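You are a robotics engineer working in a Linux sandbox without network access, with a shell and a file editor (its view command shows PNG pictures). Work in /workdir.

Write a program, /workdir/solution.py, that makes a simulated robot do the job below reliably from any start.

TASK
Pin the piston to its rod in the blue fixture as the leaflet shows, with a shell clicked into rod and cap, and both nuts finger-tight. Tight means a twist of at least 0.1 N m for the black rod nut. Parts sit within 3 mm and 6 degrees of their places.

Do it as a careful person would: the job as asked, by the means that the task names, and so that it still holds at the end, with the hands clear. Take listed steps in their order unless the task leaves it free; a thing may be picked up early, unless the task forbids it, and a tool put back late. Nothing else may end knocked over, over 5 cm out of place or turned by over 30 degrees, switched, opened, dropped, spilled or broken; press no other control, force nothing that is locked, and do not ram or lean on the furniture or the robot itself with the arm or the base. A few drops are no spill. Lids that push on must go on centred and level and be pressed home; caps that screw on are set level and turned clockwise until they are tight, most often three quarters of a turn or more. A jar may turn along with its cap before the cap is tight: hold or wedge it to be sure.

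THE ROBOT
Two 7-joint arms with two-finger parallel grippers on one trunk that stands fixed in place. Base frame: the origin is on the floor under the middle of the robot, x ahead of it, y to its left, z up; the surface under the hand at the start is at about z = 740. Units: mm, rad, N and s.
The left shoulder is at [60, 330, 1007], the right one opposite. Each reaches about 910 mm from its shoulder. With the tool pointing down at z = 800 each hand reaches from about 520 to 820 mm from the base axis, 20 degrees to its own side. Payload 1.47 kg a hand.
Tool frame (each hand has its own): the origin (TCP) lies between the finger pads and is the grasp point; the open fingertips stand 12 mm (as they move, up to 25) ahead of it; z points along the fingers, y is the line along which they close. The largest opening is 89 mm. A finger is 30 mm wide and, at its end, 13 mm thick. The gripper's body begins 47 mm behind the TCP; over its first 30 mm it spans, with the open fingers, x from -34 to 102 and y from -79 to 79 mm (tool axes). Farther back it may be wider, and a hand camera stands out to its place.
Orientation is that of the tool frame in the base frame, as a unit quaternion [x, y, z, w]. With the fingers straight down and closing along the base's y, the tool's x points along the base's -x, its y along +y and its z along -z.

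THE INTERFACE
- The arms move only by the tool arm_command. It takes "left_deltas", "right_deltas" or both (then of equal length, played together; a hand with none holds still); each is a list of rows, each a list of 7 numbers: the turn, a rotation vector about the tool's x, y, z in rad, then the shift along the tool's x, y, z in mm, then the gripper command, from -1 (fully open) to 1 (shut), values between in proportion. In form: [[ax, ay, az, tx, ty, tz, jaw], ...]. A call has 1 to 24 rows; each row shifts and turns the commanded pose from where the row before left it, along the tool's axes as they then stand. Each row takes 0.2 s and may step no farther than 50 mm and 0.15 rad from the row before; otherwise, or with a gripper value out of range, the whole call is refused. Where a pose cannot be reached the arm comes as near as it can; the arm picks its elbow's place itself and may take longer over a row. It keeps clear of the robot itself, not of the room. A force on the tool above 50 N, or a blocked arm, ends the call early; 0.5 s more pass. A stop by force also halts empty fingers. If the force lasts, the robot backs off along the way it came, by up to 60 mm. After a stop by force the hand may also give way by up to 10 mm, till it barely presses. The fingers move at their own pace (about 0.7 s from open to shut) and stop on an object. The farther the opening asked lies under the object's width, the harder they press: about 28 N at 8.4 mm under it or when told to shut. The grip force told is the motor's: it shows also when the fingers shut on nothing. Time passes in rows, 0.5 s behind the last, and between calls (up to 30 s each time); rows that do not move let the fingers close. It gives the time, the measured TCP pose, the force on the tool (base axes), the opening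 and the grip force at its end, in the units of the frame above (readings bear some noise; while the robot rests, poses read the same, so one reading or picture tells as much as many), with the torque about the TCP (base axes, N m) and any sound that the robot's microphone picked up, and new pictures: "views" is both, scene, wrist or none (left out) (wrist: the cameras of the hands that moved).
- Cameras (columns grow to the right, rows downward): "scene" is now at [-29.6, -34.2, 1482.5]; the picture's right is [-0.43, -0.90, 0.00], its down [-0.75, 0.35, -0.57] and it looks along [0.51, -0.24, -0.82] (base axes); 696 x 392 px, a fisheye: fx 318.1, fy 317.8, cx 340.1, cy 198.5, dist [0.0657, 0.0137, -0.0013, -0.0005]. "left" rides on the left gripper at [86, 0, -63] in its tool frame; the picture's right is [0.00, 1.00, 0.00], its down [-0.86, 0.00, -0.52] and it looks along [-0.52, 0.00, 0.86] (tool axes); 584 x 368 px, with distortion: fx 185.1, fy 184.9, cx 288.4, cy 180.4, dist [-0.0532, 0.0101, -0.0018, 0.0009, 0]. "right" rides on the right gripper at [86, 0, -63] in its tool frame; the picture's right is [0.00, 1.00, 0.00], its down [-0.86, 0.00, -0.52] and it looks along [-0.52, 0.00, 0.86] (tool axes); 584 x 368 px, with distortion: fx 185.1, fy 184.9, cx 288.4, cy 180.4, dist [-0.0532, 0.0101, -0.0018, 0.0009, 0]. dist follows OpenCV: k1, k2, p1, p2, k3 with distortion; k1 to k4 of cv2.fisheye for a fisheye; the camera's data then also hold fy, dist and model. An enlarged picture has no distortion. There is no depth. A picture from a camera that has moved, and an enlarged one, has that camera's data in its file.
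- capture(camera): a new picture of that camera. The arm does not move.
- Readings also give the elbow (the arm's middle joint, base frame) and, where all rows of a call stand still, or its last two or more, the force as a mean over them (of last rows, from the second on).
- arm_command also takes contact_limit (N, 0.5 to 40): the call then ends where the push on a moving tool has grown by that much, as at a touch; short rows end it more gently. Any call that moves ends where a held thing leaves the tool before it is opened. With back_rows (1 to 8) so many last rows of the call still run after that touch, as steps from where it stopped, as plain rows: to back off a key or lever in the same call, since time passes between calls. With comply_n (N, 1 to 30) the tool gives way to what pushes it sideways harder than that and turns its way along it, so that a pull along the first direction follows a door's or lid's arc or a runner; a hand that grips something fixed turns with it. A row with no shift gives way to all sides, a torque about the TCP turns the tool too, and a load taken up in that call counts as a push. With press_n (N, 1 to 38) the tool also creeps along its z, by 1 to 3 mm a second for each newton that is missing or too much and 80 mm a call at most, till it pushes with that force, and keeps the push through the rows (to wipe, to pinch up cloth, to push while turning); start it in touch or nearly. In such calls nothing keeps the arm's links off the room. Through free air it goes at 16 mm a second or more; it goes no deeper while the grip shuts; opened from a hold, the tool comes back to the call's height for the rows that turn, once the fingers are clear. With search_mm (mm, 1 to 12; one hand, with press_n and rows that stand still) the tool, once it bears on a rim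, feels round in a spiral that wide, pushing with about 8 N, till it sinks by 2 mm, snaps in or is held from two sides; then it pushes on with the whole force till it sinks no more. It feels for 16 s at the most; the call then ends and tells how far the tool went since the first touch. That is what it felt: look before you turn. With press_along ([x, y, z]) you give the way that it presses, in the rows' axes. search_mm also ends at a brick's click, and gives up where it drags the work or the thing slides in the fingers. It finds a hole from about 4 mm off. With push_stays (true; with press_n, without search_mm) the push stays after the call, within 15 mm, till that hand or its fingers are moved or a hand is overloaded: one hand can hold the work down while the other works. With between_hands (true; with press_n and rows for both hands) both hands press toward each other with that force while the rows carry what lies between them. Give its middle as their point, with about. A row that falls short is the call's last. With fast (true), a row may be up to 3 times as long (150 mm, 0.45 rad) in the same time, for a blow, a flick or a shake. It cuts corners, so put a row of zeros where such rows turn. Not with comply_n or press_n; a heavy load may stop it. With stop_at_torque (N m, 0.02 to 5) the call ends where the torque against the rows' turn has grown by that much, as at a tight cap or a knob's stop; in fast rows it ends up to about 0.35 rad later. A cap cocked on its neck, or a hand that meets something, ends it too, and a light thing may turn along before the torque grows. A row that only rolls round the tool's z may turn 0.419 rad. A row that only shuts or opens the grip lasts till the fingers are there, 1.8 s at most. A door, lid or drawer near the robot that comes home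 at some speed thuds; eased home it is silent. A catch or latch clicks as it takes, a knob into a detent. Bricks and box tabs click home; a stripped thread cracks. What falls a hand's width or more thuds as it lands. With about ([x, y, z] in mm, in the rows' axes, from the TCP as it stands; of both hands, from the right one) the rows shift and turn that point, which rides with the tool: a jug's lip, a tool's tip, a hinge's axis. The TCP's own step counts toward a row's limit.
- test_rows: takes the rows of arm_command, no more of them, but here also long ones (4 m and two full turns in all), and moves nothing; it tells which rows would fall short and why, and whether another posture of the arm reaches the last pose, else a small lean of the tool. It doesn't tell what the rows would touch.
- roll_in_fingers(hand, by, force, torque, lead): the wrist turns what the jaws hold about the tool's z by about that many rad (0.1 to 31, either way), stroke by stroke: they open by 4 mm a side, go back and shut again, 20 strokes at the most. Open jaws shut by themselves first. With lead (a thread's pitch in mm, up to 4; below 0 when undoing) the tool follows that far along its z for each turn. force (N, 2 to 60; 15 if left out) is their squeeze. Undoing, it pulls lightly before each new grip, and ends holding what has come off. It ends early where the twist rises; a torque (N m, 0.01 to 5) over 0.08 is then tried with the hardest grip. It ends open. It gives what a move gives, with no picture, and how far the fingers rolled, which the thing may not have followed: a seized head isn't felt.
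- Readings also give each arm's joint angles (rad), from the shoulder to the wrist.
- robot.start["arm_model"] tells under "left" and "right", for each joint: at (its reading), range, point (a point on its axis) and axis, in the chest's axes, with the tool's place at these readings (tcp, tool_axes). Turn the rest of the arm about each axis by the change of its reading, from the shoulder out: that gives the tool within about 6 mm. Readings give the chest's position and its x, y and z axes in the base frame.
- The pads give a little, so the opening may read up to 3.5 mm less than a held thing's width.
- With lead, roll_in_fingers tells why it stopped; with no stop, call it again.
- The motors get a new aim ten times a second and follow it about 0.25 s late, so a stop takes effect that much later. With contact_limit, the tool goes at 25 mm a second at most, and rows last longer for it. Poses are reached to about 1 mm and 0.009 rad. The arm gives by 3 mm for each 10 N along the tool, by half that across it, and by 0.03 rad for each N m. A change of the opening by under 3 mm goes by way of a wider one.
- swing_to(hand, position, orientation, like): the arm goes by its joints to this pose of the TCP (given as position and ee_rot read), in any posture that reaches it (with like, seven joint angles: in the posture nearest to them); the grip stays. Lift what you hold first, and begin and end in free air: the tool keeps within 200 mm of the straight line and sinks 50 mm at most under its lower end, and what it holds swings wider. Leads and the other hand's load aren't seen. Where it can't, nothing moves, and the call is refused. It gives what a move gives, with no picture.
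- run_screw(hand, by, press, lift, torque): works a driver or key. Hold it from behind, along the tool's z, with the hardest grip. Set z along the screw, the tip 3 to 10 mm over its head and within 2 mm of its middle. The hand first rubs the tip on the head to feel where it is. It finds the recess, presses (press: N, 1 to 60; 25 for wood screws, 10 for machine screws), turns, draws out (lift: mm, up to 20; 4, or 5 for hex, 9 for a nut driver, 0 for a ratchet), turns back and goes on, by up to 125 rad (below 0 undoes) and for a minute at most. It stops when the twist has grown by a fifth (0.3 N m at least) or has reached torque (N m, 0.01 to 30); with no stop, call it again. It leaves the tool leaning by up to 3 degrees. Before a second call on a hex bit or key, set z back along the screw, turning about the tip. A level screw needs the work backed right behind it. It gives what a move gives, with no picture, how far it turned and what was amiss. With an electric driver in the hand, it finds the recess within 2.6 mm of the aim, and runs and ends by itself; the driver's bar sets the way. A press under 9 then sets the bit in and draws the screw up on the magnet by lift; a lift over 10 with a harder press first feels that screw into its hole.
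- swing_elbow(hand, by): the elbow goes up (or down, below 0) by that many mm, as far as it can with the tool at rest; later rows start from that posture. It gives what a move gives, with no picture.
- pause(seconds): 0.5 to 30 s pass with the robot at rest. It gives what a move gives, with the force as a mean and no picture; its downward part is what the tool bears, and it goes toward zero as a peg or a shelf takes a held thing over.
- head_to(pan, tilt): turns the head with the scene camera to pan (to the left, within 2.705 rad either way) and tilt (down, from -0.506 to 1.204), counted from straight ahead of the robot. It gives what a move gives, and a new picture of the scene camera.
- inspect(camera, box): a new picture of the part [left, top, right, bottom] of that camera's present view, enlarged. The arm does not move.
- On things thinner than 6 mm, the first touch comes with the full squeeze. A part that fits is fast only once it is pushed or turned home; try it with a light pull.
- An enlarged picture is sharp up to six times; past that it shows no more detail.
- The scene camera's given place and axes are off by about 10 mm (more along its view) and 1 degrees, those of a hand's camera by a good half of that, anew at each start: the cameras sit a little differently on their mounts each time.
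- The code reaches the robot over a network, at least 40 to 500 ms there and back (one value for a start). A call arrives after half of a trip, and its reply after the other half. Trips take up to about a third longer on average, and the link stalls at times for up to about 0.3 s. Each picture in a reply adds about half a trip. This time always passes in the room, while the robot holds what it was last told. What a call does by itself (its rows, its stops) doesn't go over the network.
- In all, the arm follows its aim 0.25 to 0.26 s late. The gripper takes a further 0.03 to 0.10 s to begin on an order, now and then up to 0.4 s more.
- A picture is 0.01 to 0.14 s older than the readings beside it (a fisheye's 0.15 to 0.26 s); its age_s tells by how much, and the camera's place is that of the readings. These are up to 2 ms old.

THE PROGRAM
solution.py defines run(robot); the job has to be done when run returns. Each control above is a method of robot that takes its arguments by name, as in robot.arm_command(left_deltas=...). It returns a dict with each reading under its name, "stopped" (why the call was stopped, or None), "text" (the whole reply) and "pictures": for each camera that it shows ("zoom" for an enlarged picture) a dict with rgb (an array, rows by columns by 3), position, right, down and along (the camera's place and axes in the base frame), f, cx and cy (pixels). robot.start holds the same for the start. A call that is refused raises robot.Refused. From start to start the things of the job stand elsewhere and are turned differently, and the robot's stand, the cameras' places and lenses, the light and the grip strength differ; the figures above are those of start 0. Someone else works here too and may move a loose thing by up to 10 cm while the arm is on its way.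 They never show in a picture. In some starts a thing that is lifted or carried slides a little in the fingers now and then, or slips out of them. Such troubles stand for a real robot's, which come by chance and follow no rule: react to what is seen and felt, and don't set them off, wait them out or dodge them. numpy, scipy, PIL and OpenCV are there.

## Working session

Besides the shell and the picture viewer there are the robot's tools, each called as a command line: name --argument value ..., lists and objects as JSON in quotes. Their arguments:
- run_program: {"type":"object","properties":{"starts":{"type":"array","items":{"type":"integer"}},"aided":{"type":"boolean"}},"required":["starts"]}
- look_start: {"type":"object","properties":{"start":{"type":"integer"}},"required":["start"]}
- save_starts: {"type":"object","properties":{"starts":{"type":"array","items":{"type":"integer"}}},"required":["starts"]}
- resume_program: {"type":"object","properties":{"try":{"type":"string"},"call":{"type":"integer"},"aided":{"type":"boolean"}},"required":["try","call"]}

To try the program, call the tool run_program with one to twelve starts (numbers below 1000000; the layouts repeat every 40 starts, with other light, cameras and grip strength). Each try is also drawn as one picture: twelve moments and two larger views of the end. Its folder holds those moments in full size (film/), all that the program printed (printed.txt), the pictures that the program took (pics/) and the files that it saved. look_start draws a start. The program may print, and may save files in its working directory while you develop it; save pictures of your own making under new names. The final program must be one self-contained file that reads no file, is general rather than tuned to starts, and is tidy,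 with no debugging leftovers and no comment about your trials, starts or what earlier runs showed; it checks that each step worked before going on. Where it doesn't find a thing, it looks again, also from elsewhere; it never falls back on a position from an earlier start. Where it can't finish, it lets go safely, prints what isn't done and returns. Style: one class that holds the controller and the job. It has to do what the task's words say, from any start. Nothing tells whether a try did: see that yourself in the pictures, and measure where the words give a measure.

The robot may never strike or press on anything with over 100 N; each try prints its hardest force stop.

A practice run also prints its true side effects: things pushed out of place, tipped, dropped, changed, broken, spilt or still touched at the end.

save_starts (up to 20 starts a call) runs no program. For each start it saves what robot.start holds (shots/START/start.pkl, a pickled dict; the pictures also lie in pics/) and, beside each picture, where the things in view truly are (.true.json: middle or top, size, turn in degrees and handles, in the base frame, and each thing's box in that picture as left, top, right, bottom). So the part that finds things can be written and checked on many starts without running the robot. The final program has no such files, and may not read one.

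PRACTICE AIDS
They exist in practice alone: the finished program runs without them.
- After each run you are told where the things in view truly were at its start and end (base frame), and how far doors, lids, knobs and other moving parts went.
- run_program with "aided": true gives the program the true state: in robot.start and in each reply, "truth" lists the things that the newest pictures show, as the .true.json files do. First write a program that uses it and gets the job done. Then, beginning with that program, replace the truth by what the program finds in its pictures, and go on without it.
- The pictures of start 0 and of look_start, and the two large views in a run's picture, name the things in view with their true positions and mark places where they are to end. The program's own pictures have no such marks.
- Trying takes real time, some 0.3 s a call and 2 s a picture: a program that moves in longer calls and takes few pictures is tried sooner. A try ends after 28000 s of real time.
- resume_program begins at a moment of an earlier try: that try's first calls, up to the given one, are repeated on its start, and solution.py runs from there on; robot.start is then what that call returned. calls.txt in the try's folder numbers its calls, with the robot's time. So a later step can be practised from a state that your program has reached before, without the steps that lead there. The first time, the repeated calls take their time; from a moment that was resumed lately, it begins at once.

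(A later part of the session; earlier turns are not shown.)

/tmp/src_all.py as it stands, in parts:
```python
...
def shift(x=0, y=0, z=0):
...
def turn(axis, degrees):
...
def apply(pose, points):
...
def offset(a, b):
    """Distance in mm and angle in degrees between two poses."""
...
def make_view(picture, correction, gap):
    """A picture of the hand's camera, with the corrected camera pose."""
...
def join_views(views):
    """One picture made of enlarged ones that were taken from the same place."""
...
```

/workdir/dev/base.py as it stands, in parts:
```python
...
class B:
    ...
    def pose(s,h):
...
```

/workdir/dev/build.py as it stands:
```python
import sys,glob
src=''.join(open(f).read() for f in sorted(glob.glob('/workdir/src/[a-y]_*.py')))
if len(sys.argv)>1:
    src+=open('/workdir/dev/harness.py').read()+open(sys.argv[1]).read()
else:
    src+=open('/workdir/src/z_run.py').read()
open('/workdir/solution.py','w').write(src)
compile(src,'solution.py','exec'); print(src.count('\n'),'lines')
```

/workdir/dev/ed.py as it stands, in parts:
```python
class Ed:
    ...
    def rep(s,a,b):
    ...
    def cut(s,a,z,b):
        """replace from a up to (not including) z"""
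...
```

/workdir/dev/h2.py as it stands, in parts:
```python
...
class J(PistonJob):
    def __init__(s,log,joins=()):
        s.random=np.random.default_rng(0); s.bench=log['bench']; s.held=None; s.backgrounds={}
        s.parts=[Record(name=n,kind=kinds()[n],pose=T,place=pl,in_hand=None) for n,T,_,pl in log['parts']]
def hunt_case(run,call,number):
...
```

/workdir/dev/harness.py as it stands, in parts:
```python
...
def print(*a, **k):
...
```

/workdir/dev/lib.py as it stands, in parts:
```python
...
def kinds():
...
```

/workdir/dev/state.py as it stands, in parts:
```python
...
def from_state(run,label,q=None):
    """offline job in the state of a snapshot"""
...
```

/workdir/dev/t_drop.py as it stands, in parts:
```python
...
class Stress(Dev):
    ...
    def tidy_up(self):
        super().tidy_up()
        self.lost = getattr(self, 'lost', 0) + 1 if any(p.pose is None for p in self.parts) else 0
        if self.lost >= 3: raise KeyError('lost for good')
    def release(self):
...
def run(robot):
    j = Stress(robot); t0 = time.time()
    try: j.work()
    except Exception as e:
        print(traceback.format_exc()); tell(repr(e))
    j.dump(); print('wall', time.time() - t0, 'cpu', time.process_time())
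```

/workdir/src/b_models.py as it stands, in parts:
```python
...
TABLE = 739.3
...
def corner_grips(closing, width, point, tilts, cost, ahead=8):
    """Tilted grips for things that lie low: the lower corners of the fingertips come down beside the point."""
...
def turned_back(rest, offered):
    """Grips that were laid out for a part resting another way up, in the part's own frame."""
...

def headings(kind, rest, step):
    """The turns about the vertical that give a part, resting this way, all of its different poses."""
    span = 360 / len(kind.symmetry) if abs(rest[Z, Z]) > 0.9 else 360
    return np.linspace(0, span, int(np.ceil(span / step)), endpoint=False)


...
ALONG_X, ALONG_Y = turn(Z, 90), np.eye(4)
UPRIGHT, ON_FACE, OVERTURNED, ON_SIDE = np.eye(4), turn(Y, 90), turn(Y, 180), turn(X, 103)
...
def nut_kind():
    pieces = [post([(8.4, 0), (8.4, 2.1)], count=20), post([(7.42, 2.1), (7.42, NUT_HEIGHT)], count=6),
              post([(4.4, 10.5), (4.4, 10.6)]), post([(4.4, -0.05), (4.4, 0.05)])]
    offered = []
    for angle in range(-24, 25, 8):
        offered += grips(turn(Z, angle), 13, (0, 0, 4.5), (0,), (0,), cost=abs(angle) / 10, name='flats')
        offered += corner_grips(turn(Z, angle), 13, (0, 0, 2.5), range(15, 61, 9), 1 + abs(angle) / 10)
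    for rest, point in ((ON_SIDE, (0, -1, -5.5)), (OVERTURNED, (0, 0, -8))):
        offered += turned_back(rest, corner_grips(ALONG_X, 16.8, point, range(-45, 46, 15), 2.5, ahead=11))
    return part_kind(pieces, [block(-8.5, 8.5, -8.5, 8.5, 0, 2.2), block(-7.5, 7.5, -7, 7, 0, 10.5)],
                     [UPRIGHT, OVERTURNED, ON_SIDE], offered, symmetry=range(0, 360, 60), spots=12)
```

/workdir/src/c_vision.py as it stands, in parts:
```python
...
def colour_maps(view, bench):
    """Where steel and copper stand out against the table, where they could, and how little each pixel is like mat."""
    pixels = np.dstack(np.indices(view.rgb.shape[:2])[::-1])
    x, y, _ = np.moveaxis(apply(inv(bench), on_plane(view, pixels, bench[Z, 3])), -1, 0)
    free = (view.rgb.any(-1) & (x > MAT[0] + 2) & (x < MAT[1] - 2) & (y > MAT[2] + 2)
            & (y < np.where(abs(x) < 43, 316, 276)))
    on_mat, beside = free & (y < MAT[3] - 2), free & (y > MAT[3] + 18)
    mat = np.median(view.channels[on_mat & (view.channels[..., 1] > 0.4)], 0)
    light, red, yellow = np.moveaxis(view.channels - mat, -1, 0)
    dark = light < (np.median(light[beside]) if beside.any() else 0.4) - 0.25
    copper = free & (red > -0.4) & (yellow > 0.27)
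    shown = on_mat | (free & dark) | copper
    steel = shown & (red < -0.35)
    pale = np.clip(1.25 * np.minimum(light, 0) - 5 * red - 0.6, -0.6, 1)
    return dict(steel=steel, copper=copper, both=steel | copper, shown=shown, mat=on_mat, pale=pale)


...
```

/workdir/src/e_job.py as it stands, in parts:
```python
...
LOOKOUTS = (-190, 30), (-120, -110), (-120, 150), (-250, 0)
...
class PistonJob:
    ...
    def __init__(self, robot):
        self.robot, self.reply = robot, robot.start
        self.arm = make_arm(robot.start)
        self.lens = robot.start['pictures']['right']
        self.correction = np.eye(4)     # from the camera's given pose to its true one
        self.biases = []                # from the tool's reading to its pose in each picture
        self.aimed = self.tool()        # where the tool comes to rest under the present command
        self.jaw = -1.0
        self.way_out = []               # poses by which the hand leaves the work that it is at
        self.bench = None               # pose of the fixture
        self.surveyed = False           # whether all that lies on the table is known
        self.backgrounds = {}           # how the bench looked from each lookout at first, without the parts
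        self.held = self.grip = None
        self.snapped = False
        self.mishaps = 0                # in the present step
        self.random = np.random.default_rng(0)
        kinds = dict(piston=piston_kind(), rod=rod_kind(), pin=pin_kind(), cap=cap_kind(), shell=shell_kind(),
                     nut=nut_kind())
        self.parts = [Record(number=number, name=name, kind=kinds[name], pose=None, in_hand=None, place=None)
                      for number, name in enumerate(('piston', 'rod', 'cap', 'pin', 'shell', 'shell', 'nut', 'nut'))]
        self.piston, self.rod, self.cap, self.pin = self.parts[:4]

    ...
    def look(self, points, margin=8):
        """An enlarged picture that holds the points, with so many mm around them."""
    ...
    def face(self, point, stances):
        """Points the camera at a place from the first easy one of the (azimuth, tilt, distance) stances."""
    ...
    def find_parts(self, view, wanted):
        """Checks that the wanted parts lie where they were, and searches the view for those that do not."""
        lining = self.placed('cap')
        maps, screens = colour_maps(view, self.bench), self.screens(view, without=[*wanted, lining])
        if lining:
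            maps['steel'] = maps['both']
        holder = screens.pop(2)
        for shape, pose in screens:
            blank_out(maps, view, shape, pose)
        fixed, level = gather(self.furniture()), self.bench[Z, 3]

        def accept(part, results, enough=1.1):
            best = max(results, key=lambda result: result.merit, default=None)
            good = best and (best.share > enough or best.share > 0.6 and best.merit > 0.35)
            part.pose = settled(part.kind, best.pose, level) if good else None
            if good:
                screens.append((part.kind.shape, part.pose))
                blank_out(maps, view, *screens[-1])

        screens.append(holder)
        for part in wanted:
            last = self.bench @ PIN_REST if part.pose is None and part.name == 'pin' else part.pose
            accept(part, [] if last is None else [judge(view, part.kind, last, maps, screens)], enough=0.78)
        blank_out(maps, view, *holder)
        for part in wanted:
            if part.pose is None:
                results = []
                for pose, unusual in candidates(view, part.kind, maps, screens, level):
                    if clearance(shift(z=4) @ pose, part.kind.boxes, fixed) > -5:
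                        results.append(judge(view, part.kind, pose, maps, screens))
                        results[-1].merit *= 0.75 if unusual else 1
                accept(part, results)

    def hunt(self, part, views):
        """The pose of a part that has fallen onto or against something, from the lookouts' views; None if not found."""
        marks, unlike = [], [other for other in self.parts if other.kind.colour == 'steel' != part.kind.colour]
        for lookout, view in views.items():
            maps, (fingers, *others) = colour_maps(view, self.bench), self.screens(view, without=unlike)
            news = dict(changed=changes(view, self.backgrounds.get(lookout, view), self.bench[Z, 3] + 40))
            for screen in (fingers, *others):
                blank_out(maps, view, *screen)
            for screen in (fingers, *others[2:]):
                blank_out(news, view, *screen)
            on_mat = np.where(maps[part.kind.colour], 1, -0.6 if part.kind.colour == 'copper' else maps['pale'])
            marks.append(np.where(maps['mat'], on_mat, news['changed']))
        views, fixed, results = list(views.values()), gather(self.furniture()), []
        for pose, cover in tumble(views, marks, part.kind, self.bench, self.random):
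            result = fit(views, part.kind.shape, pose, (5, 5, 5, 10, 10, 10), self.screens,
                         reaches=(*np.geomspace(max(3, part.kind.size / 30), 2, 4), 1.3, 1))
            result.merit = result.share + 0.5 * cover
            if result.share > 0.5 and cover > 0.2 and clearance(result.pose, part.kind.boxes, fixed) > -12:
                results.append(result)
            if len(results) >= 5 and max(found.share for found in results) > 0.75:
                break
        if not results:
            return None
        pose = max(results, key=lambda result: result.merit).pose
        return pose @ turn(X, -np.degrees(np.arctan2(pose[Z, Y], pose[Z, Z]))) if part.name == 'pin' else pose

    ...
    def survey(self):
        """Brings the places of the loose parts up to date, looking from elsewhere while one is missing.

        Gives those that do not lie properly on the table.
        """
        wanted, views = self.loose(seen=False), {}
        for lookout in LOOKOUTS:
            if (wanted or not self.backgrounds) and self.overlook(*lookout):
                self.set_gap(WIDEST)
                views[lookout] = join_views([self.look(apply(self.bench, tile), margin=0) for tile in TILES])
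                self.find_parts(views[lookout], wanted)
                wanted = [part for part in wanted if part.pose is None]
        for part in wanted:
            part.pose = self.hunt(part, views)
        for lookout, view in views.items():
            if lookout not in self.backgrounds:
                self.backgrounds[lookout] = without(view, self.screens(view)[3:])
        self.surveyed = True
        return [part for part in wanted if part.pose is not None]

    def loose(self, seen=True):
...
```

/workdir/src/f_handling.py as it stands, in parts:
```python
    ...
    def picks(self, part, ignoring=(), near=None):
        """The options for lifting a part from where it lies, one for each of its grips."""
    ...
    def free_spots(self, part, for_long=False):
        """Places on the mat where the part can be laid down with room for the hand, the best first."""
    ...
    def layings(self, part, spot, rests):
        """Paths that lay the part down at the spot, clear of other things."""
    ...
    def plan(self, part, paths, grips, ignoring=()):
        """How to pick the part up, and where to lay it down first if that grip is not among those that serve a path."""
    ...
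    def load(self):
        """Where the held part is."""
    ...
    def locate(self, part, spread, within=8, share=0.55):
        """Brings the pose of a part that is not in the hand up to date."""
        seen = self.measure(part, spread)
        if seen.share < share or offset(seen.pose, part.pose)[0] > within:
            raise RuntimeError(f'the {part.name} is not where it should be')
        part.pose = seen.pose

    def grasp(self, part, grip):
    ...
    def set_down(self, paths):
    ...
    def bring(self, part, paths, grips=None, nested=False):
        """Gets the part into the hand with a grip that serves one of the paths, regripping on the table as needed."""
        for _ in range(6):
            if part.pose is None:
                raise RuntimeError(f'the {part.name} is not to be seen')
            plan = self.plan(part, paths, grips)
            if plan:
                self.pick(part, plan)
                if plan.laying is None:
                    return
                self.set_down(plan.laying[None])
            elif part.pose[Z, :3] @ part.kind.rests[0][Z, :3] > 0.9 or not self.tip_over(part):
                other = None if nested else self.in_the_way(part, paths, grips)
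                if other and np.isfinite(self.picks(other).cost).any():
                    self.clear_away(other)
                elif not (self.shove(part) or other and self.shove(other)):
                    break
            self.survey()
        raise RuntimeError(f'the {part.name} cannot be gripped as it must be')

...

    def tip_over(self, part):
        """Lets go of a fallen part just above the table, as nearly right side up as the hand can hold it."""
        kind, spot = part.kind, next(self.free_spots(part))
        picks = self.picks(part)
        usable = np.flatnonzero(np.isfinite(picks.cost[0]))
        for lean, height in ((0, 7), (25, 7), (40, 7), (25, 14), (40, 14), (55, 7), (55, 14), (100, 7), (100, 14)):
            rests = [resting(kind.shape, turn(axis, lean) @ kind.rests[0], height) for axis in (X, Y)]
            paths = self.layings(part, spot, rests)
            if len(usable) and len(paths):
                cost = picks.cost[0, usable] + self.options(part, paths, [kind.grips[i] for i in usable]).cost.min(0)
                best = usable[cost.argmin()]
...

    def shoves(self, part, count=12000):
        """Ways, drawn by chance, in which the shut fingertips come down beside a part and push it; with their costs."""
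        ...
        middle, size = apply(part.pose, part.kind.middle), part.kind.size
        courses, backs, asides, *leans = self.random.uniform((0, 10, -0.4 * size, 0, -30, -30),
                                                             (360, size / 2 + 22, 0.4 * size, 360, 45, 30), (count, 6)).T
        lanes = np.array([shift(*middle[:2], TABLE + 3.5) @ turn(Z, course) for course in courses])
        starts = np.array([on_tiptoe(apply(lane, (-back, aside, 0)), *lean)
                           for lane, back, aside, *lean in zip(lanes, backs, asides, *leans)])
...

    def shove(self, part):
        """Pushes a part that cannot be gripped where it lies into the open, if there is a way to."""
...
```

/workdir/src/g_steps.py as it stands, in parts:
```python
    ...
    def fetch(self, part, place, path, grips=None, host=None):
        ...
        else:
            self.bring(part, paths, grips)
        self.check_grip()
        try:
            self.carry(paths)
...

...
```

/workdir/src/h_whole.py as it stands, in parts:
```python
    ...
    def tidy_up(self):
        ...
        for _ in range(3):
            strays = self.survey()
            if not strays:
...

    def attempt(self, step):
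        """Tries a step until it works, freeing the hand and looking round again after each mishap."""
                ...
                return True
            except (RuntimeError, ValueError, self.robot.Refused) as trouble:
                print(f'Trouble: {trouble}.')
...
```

View /tmp/v.png

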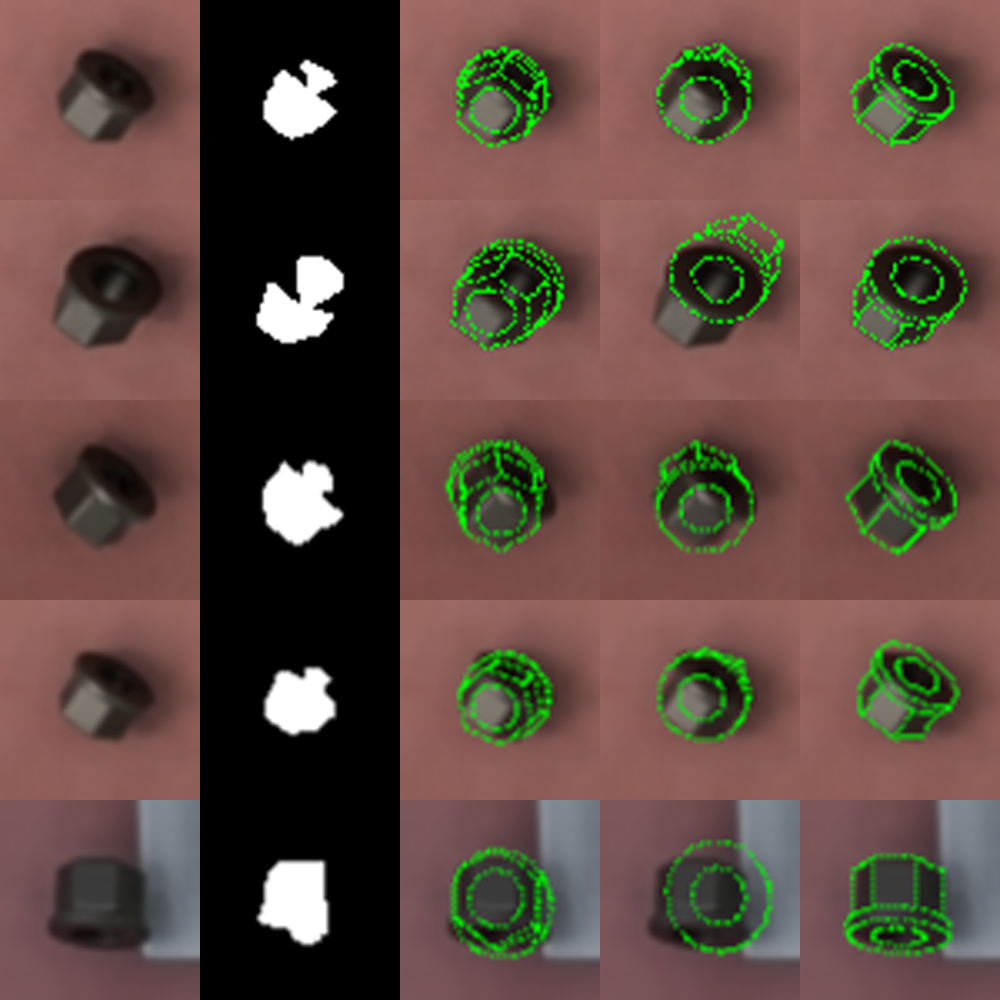

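```bash
cd /workdir; cat > /tmp/e3.py <<'E'
exec(open('/workdir/dev/ed.py').read())
with Ed('c_vision.py') as e:
    e.rep('''    return dict(steel=steel, copper=copper, both=steel | copper, shown=shown, mat=on_mat, pale=pale)''',
          '''    return dict(steel=steel, copper=copper, both=steel | copper, black=steel | shown & (light < -0.6), shown=shown,
                mat=on_mat, pale=pale)''')
    e.rep('"""Where steel and copper stand out against the table, where they could, and how little each pixel is like mat."""',
          '"""Where the parts\' colours stand out against the table, where they could, and how little a pixel is like mat."""')
with Ed('b_models.py') as e:
    e.rep("symmetry=range(0, 360, 60), spots=12)", "symmetry=range(0, 360, 60), colour='black', spots=12)")
    e.rep('''    for rest, point in ((ON_SIDE, (0, -1, -5.5)), (OVERTURNED, (0, 0, -8))):
        offered += turned_back(rest, corner_grips(ALONG_X, 16.8, point, range(-45, 46, 15), 2.5, ahead=11))
''', '''    for rest, point, cost in ((ON_SIDE, (0, -1, -5.5), 2.5), (ON_SIDE, (0, -1, -3), 5), (OVERTURNED, (0, 0, -8), 2.5),
                              (OVERTURNED, (0, 0, -5), 5)):
        offered += turned_back(rest, corner_grips(ALONG_X, 16.8, point, range(-45, 46, 15), cost, ahead=11))
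''')
    e.rep('''def headings(''', '''def right_side_up(kind, pose):
    return pose[Z, :3] @ kind.rests[0][Z, :3] > 0.9


def headings(''')
with Ed('e_job.py') as e:
    e.rep('''        """Checks that the wanted parts lie where they were, and searches the view for those that do not."""
''', '''        """Checks that the wanted parts lie where they were, and searches the view for those that do not.

        The likeliest fit of each search is kept as a hint, whether or not it is good enough.
        """
''')
    e.rep('''                accept(part, results)

''', '''                accept(part, results)
                part.hints += sorted(results, key=lambda result: result.merit)[-1:]

    def look_closer(self, part):
        """Searches for a small part from close by, where it was hinted at."""
        stances = [(azimuth, tilt, distance) for distance in (190, 250) for tilt in (10, 30) for azimuth in (0, -50, 50)]
        points = [apply(hint.pose, part.kind.middle) for hint in sorted(part.hints, key=lambda hint: -hint.merit)]
        guess, part.pose = part.pose, None
        for count, point in enumerate(points):
            if all(norm(point - other) > 25 for other in points[:count]) and self.face(point, stances):
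                self.find_parts(self.look(point[None], margin=15 + part.kind.size), [part])
                if part.pose is not None:
                    return
        part.pose = guess

''')
    e.rep("marks, unlike = [], [other for other in self.parts if other.kind.colour == 'steel' != part.kind.colour]",
          "marks, unlike = [], [other for other in self.parts if part.name == 'shell' and other.kind.colour in GREY]")
    e.rep('''        wanted, views = self.loose(seen=False), {}
        for lookout in LOOKOUTS:
''', '''        wanted, views = self.loose(seen=False), {}
        for part in wanted:
            part.hints = []
        for lookout in LOOKOUTS:
''')
    e.rep('''        for part in wanted:
            part.pose = self.hunt(part, views)
''', '''        for part in self.loose(seen=False):
            if part.name in ('shell', 'nut') and (part.pose is None or not right_side_up(part.kind, part.pose)):
                self.look_closer(part)
        wanted = [part for part in wanted if part.pose is None]
        for part in wanted:
            part.pose = self.hunt(part, views)
''')
    e.rep("other.kind.colour in GREY]", "other.kind.colour in ('steel', 'black')]")
    e.rep("marks, unlike = [], [other for other in self.parts if part.name == 'shell' and other.kind.colour in ('steel', 'black')]",
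          "unlike = [other for other in self.parts if part.name == 'shell' and other.kind.colour in ('steel', 'black')]\n        marks = []")
with Ed('f_handling.py') as e:
    e.rep('''        """Gets the part into the hand with a grip that serves one of the paths, regripping on the table as needed."""
''', '''        """Gets the part into the hand with a grip that serves one of the paths, regripping on the table as needed.

        Tells whether there was a way to. When nested, no further part is moved out of the way.
        """
''')
    e.rep('''                if plan.laying is None:
                    return
''', '''                if plan.laying is None:
                    return True
''')
    e.rep("elif part.pose[Z, :3] @ part.kind.rests[0][Z, :3] > 0.9 or not self.tip_over(part):", "elif right_side_up(part.kind, part.pose) or not self.tip_over(part):")
    e.cut("                if other and np.isfinite(self.picks(other).cost).any():", "    def tip_over", '''                if not (other and self.clear_away(other) or self.shove(part)):
                    return False
            self.survey()
        return False

    def clear_away(self, part, nested=True):
        """Lays the part, right side up, where there is room; tells whether there was a way to."""
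        spots = self.free_spots(part, for_long=True)
        paths = next(filter(len, (self.layings(part, spot, part.kind.rests[:1]) for spot in spots)), None)
        if paths is None or not self.bring(part, paths, nested=nested):
            return False
        self.set_down(paths)
        return True

''')
    e.cut("        courses, backs, asides, *leans =", "        starts = np.array([on_tiptoe", '''        courses, heights, backs, asides, *leans = self.random.uniform(
            (0, 0, 10, -0.4 * size, 0, -30, -30), (360, 7, size / 2 + 22, 0.4 * size, 360, 45, 30), (count, 7)).T
        lanes = np.array([shift(*middle[:2], TABLE + max(height, 3.5)) @ turn(Z, course)
                          for course, height in zip(courses, heights)])
''')
with Ed('g_steps.py') as e:
    e.rep('''        else:
            self.bring(part, paths, grips)
''', '''        elif not self.bring(part, paths, grips):
            raise RuntimeError(f'the {part.name} cannot be gripped as it must be')
''')
with Ed('h_whole.py') as e:
    e.cut("            strays = self.survey()", "    def attempt", '''            strays = sorted(self.survey(), key=lambda part: -apply(part.pose, part.kind.middle)[Z])
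            if not any(part.pose is not None and self.clear_away(part, nested=False) for part in strays):
                return

''')
E
python3 /tmp/e3.py; python3 dev/build.py dev/t_all.py; grep -n "clear_away\|\.bring(" src/*.py; sed -i "s/Record(name=n,kind=kinds()\[n\],pose=T,place=pl,in_hand=None)/Record(name=n,kind=kinds()[n],pose=T,place=pl,in_hand=None,hints=[])/" dev/h2.py; python3 dev/v_3.py
cat > dev/o_30.py <<'E'
exec(open('/workdir/dev/state.py').read())
j=from_state('034_start30','trouble100')
p=j.parts[-1]
for yaw,x,y in ((90,-33,66.6),(-90,-33,66.6),(0,-20,69),(180,0,67),(90,10,66.8),(90,10,-66.8),(-90,40,-66.8)):
    p.pose=j.bench@shift(x,y)@turn(Z,yaw)@p.kind.rests[2]
    print(yaw,x,y,'picks',np.isfinite(j.picks(p).cost).sum(),end=' ')
    ways,cost=j.shoves(p); print(len(cost),np.isfinite(cost).sum())
E
python3 dev/o_30.py
```

```text
2347 lines
src/f_handling.py:250:                if not (other and self.clear_away(other) or self.shove(part)):
src/f_handling.py:255:    def clear_away(self, part, nested=True):
src/f_handling.py:259:        if paths is None or not self.bring(part, paths, nested=nested):
src/g_steps.py:17:            self.clear_away(other)
src/g_steps.py:20:        elif not self.bring(part, paths, grips):
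src/g_steps.py:92:                self.clear_away(part)
src/g_steps.py:200:                self.clear_away(cap)
src/h_whole.py:13:            if not any(part.pose is not None and self.clear_away(part, nested=False) for part in strays):
034_start27 [(0, np.float64(0.58), np.float64(0.43)), (0, np.float64(0.54), np.float64(0.4)), (1, np.float64(0.64), np.float64(0.49)), (1, np.float64(0.63), np.float64(0.49)), (2, np.float64(0.6), np.float64(0.47)), (2, np.float64(0.63), np.float64(0.49))]
034_start27 [(0, np.float64(0.58), np.float64(0.49)), (0, np.float64(0.54), np.float64(0.45)), (1, np.float64(0.45), np.float64(0.23)), (1, np.float64(0.5), np.float64(0.33)), (2, np.float64(0.7), np.float64(0.58)), (2, np.float64(0.66), np.float64(0.56))]
034_start27 [(0, np.float64(0.46), np.float64(0.36)), (0, np.float64(0.41), np.float64(0.3)), (1, np.float64(0.51), np.float64(0.38)), (1, np.float64(0.48), np.float64(0.36)), (2, np.float64(0.66), np.float64(0.54)), (2, np.float64(0.63), np.float64(0.53))]
034_start27 [(0, np.float64(0.54), np.float64(0.41)), (0, np.float64(0.54), np.float64(0.41)), (1, np.float64(0.54), np.float64(0.4)), (1, np.float64(0.55), np.float64(0.41)), (2, np.float64(0.6), np.float64(0.45)), (2, np.float64(0.61), np.float64(0.47))]
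034_start30 [(0, np.float64(0.45), np.float64(0.32)), (0, np.float64(0.42), np.float64(0.3)), (1, np.float64(0.54), np.float64(0.34)), (1, np.float64(0.64), np.float64(0.49)), (2, np.float64(0.73), np.float64(0.51)), (2, np.float64(0.72), np.float64(0.51))]
90 -33 66.6 picks 0 1687 21
-90 -33 66.6 picks 0 1630 37
0 -20 69 picks 4 1838 11
180 0 67 picks 4 1920 22
90 10 66.8 picks 0 1670 3
90 10 -66.8 picks 0 1628 0
-90 40 -66.8 picks 0 1588 0
```

```bash
cd /workdir; cat > /tmp/e4.py <<'E'
exec(open('/workdir/dev/ed.py').read())
with Ed('e_job.py') as e:
    e.rep('''            if part.name in ('shell', 'nut') and (part.pose is None or not right_side_up(part.kind, part.pose)):
                self.look_closer(part)
''', '''            sure = part.pose is not None and right_side_up(part.kind, part.pose) and all(
                hint.share > 0.75 for hint in part.hints[-1:])
            if part.name in ('shell', 'nut') and not sure:
                self.look_closer(part)
''')
with Ed('f_handling.py') as e:
    e.rep('''                if not (other and self.clear_away(other) or self.shove(part)):
''', '''                if not (other and self.clear_away(other) or part.pose is not None and self.shove(part)):
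''')
    e.rep('''        if seen.share < share or offset(seen.pose, part.pose)[0] > within:
''', '''        if seen.share < share or offset(seen.pose, part.pose)[0] > within:
            if part.name == 'nut':
                part.pose = None
''')
with Ed('h_whole.py') as e:
    s = e.s.replace("except (RuntimeError, ValueError, self.robot.Refused) as trouble:", "except Exception as trouble:"); e.s = s
with Ed('/workdir/dev/t_drop.py') as e:
    e.rep("raise KeyError('lost for good')", "raise KeyboardInterrupt('lost for good')")
    e.rep("except Exception as e:", "except BaseException as e:")
E
python3 /tmp/e4.py; grep -n "self.locate(" src/*.py; cat > dev/o_find.py <<'E'
exec(open('/workdir/dev/h2.py').read().split("if __name__")[0])
for run in sys.argv[1:]:
    L=pickle.load(open(f'runs/{run}/log.pkl','rb')); files=sorted((f for f in glob.glob(f'runs/{run}/pics/*.png') if not f.split('/')[-1].startswith('000')),key=lambda f:int(f.split('/')[-1].split('_')[0]))
    i=[k for k,l in enumerate(L) if l['tag']=='over'][0]
    nxt=[l for l in L[i:] if l['tag']!='over'][0]
    v=join_views([make_view(dict(l['pic'],rgb=cv2.imread(f)[...,::-1].copy()),l['correction'],l['gap']) for f,l in zip(files[i:i+5],L[i:i+5])])
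    j=J(nxt); want=[p for p in j.parts if p.name in ('nut','shell')]; old=[p.pose for p in want]
    for p in want: p.pose=None
    j.find_parts(v,want)
    print(run,[(p.name[0],None if p.pose is None else round(min(norm((p.pose-o)[:3,3]) for o in old if o is not None)),[f'{h.share:.2f}/{h.merit:.2f}' for h in p.hints]) for p in want],flush=True)
E
(OMP_NUM_THREADS=1 python3 dev/o_find.py $(ls runs | grep "^027_\|^033_") > /tmp/of1.txt 2>&1 &); OMP_NUM_THREADS=1 python3 dev/o_find.py $(ls runs | grep "^034_\|^030_") > /tmp/of2.txt 2>&1; sleep 10; cat /tmp/of1.txt /tmp/of2.txt | tr -d "'[]()"
```

```text
src/f_handling.py:146:        self.locate(part, ON_TABLE)
src/g_steps.py:158:        self.locate(host, spread)
src/g_steps.py:174:        self.locate(host, spread)
src/g_steps.py:181:            self.locate(host, spread)
src/g_steps.py:208:            self.locate(rod, HUNG)
src/g_steps.py:220:        self.locate(self.rod, HUNG)
Traceback most recent call last:
  File "/workdir/dev/o_find.py", line 6, in <module>
    v=join_viewsmake_viewdictlpic,rgb=cv2.imreadf...,::-1.copy,lcorrection,lgap for f,l in zipfilesi:i+5,Li:i+5
  File "/tmp/src_all_5885.py", line 696, in join_views
    f = maxview.f for view in views
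ValueError: max iterable argument is empty
030_start0 s, 0, 0.97/0.90, s, 0, 0.86/0.81, n, 0, 0.78/0.64, n, 0, 0.66/0.58
030_start1 s, 0, 0.97/0.83, s, 0, 0.93/0.83, n, 0, 0.81/0.71, n, 0, 0.71/0.63
030_start12 s, 0, 0.97/0.93, s, 0, 0.88/0.83, n, 0, 0.92/0.80, n, 0, 0.88/0.78
030_start13 s, 0, 0.93/0.88, s, 0, 0.91/0.86, n, 0, 0.88/0.76, n, 0, 0.75/0.61
030_start19 s, 0, 0.97/0.87, s, 0, 0.90/0.84, n, 0, 0.86/0.73, n, 0, 0.75/0.65
030_start2 s, 0, 0.96/0.89, s, 0, 0.90/0.85, n, 0, 0.91/0.89, n, 0, 0.80/0.68
030_start21 s, 0, 0.97/0.92, s, 0, 0.94/0.88, n, 0, 0.91/0.79, n, 1, 0.84/0.69
030_start25 s, 0, 0.95/0.90, s, 0, 0.92/0.87, n, 0, 0.89/0.77, n, 0, 0.85/0.67
030_start32 s, 1, 0.93/0.87, s, 1, 0.87/0.81, n, 1, 0.87/0.77, n, 1, 0.88/0.77
030_start35 s, 0, 0.96/0.82, s, 0, 0.98/0.76, n, 0, 0.90/0.77, n, 0, 0.83/0.66
030_start4 s, 0, 0.96/0.88, s, 0, 0.92/0.86, n, 0, 0.92/0.79, n, 0, 0.84/0.72
030_start5 s, 0, 0.97/0.91, s, 0, 0.92/0.87, n, 0, 0.91/0.86, n, 0, 0.85/0.77
034_start1 s, 0, 0.96/0.89, s, 0, 0.93/0.88, n, 0, 0.83/0.71, n, 0, 0.76/0.67
034_start12 s, 1, 0.97/0.93, s, 0, 0.88/0.83, n, 0, 0.92/0.80, n, 0, 0.89/0.78
034_start14 s, 0, 0.99/0.93, s, 0, 0.96/0.89, n, 0, 0.89/0.82, n, 0, 0.76/0.67
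034_start17 s, 0, 0.98/0.92, s, 0, 0.89/0.84, n, 0, 0.85/0.78, n, 0, 0.86/0.76
034_start22 s, 0, 0.97/0.92, s, 0, 0.87/0.83, n, 0, 0.89/0.76, n, 0, 0.81/0.70
034_start24 s, 0, 0.99/0.93, s, 0, 0.91/0.84, n, 0, 0.82/0.69, n, 0, 0.64/0.54
034_start27 s, 0, 0.94/0.89, s, 0, 0.94/0.89, n, 0, 0.85/0.71, n, 0, 0.84/0.71
034_start3 s, 0, 0.96/0.90, s, 0, 0.96/0.90, n, 0, 0.86/0.69, n, 0, 0.82/0.67
034_start30 s, 0, 0.96/0.91, s, 0, 0.97/0.83, n, 0, 0.89/0.87, n, 0, 0.85/0.72
034_start36 s, 0, 0.97/0.90, s, 0, 0.98/0.83, n, 0, 0.79/0.65, n, 0, 0.76/0.61
034_start5 s, 0, 0.98/0.92, s, 0, 0.97/0.90, n, 0, 0.93/0.89, n, 0, 0.85/0.75
034_start6 s, 0, 0.94/0.88, s, 0, 0.96/0.77, n, 0, 0.90/0.79, n, 0, 0.90/0.78
```

```bash
cd /workdir; cat > /tmp/e5.py <<'E'
exec(open('/workdir/dev/ed.py').read())
with Ed('f_handling.py') as e:
    e.rep('''            if part.name == 'nut':
                part.pose = None
''', '''            if part.name == 'nut':  # from afar its wrong pose might pass again
                part.pose = None
''')
with Ed('e_job.py') as e:
    e.rep('''        self.parts = [Record(number=number, name=name, kind=kinds[name], pose=None, in_hand=None, place=None)
''', '''        self.parts = [Record(number=number, name=name, kind=kinds[name], pose=None, in_hand=None, place=None, hints=[])
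''')
E
python3 /tmp/e5.py; python3 dev/build.py dev/t_drop.py; OMP_NUM_THREADS=1 python3 dev/o_all.py 30 | cut -c1-500; df -h /workdir | tail -1
```

```text
2386 lines
30  |room 8:t51a-29U>t51a-106U b[0,0,0] |piston 5sk:t50a-107U>t50a0U b[20,73,24] |rod 8en:t0a-153U>t90a0D b[0,0,0] |pin 7en:t20a180D>t20a-0D b[-4,60,27] |push |shell1 3ed:t0a82U>t0a90U b[0,0,0] |shell2 2ed:t0a60U>t0a64U |cap 17:t10a154D>L 13:t60a90U>L b[0,0,0] 6:t20a-90D>t70a0U b[0,0,0] |nut1 3fl:t0a35U>t0a0U b[0,0,0] |nut2 2fl:t0a30U>t0a0U |nut3 61s n401
/dev/vda        252G  3.8G   78G   5% /
```

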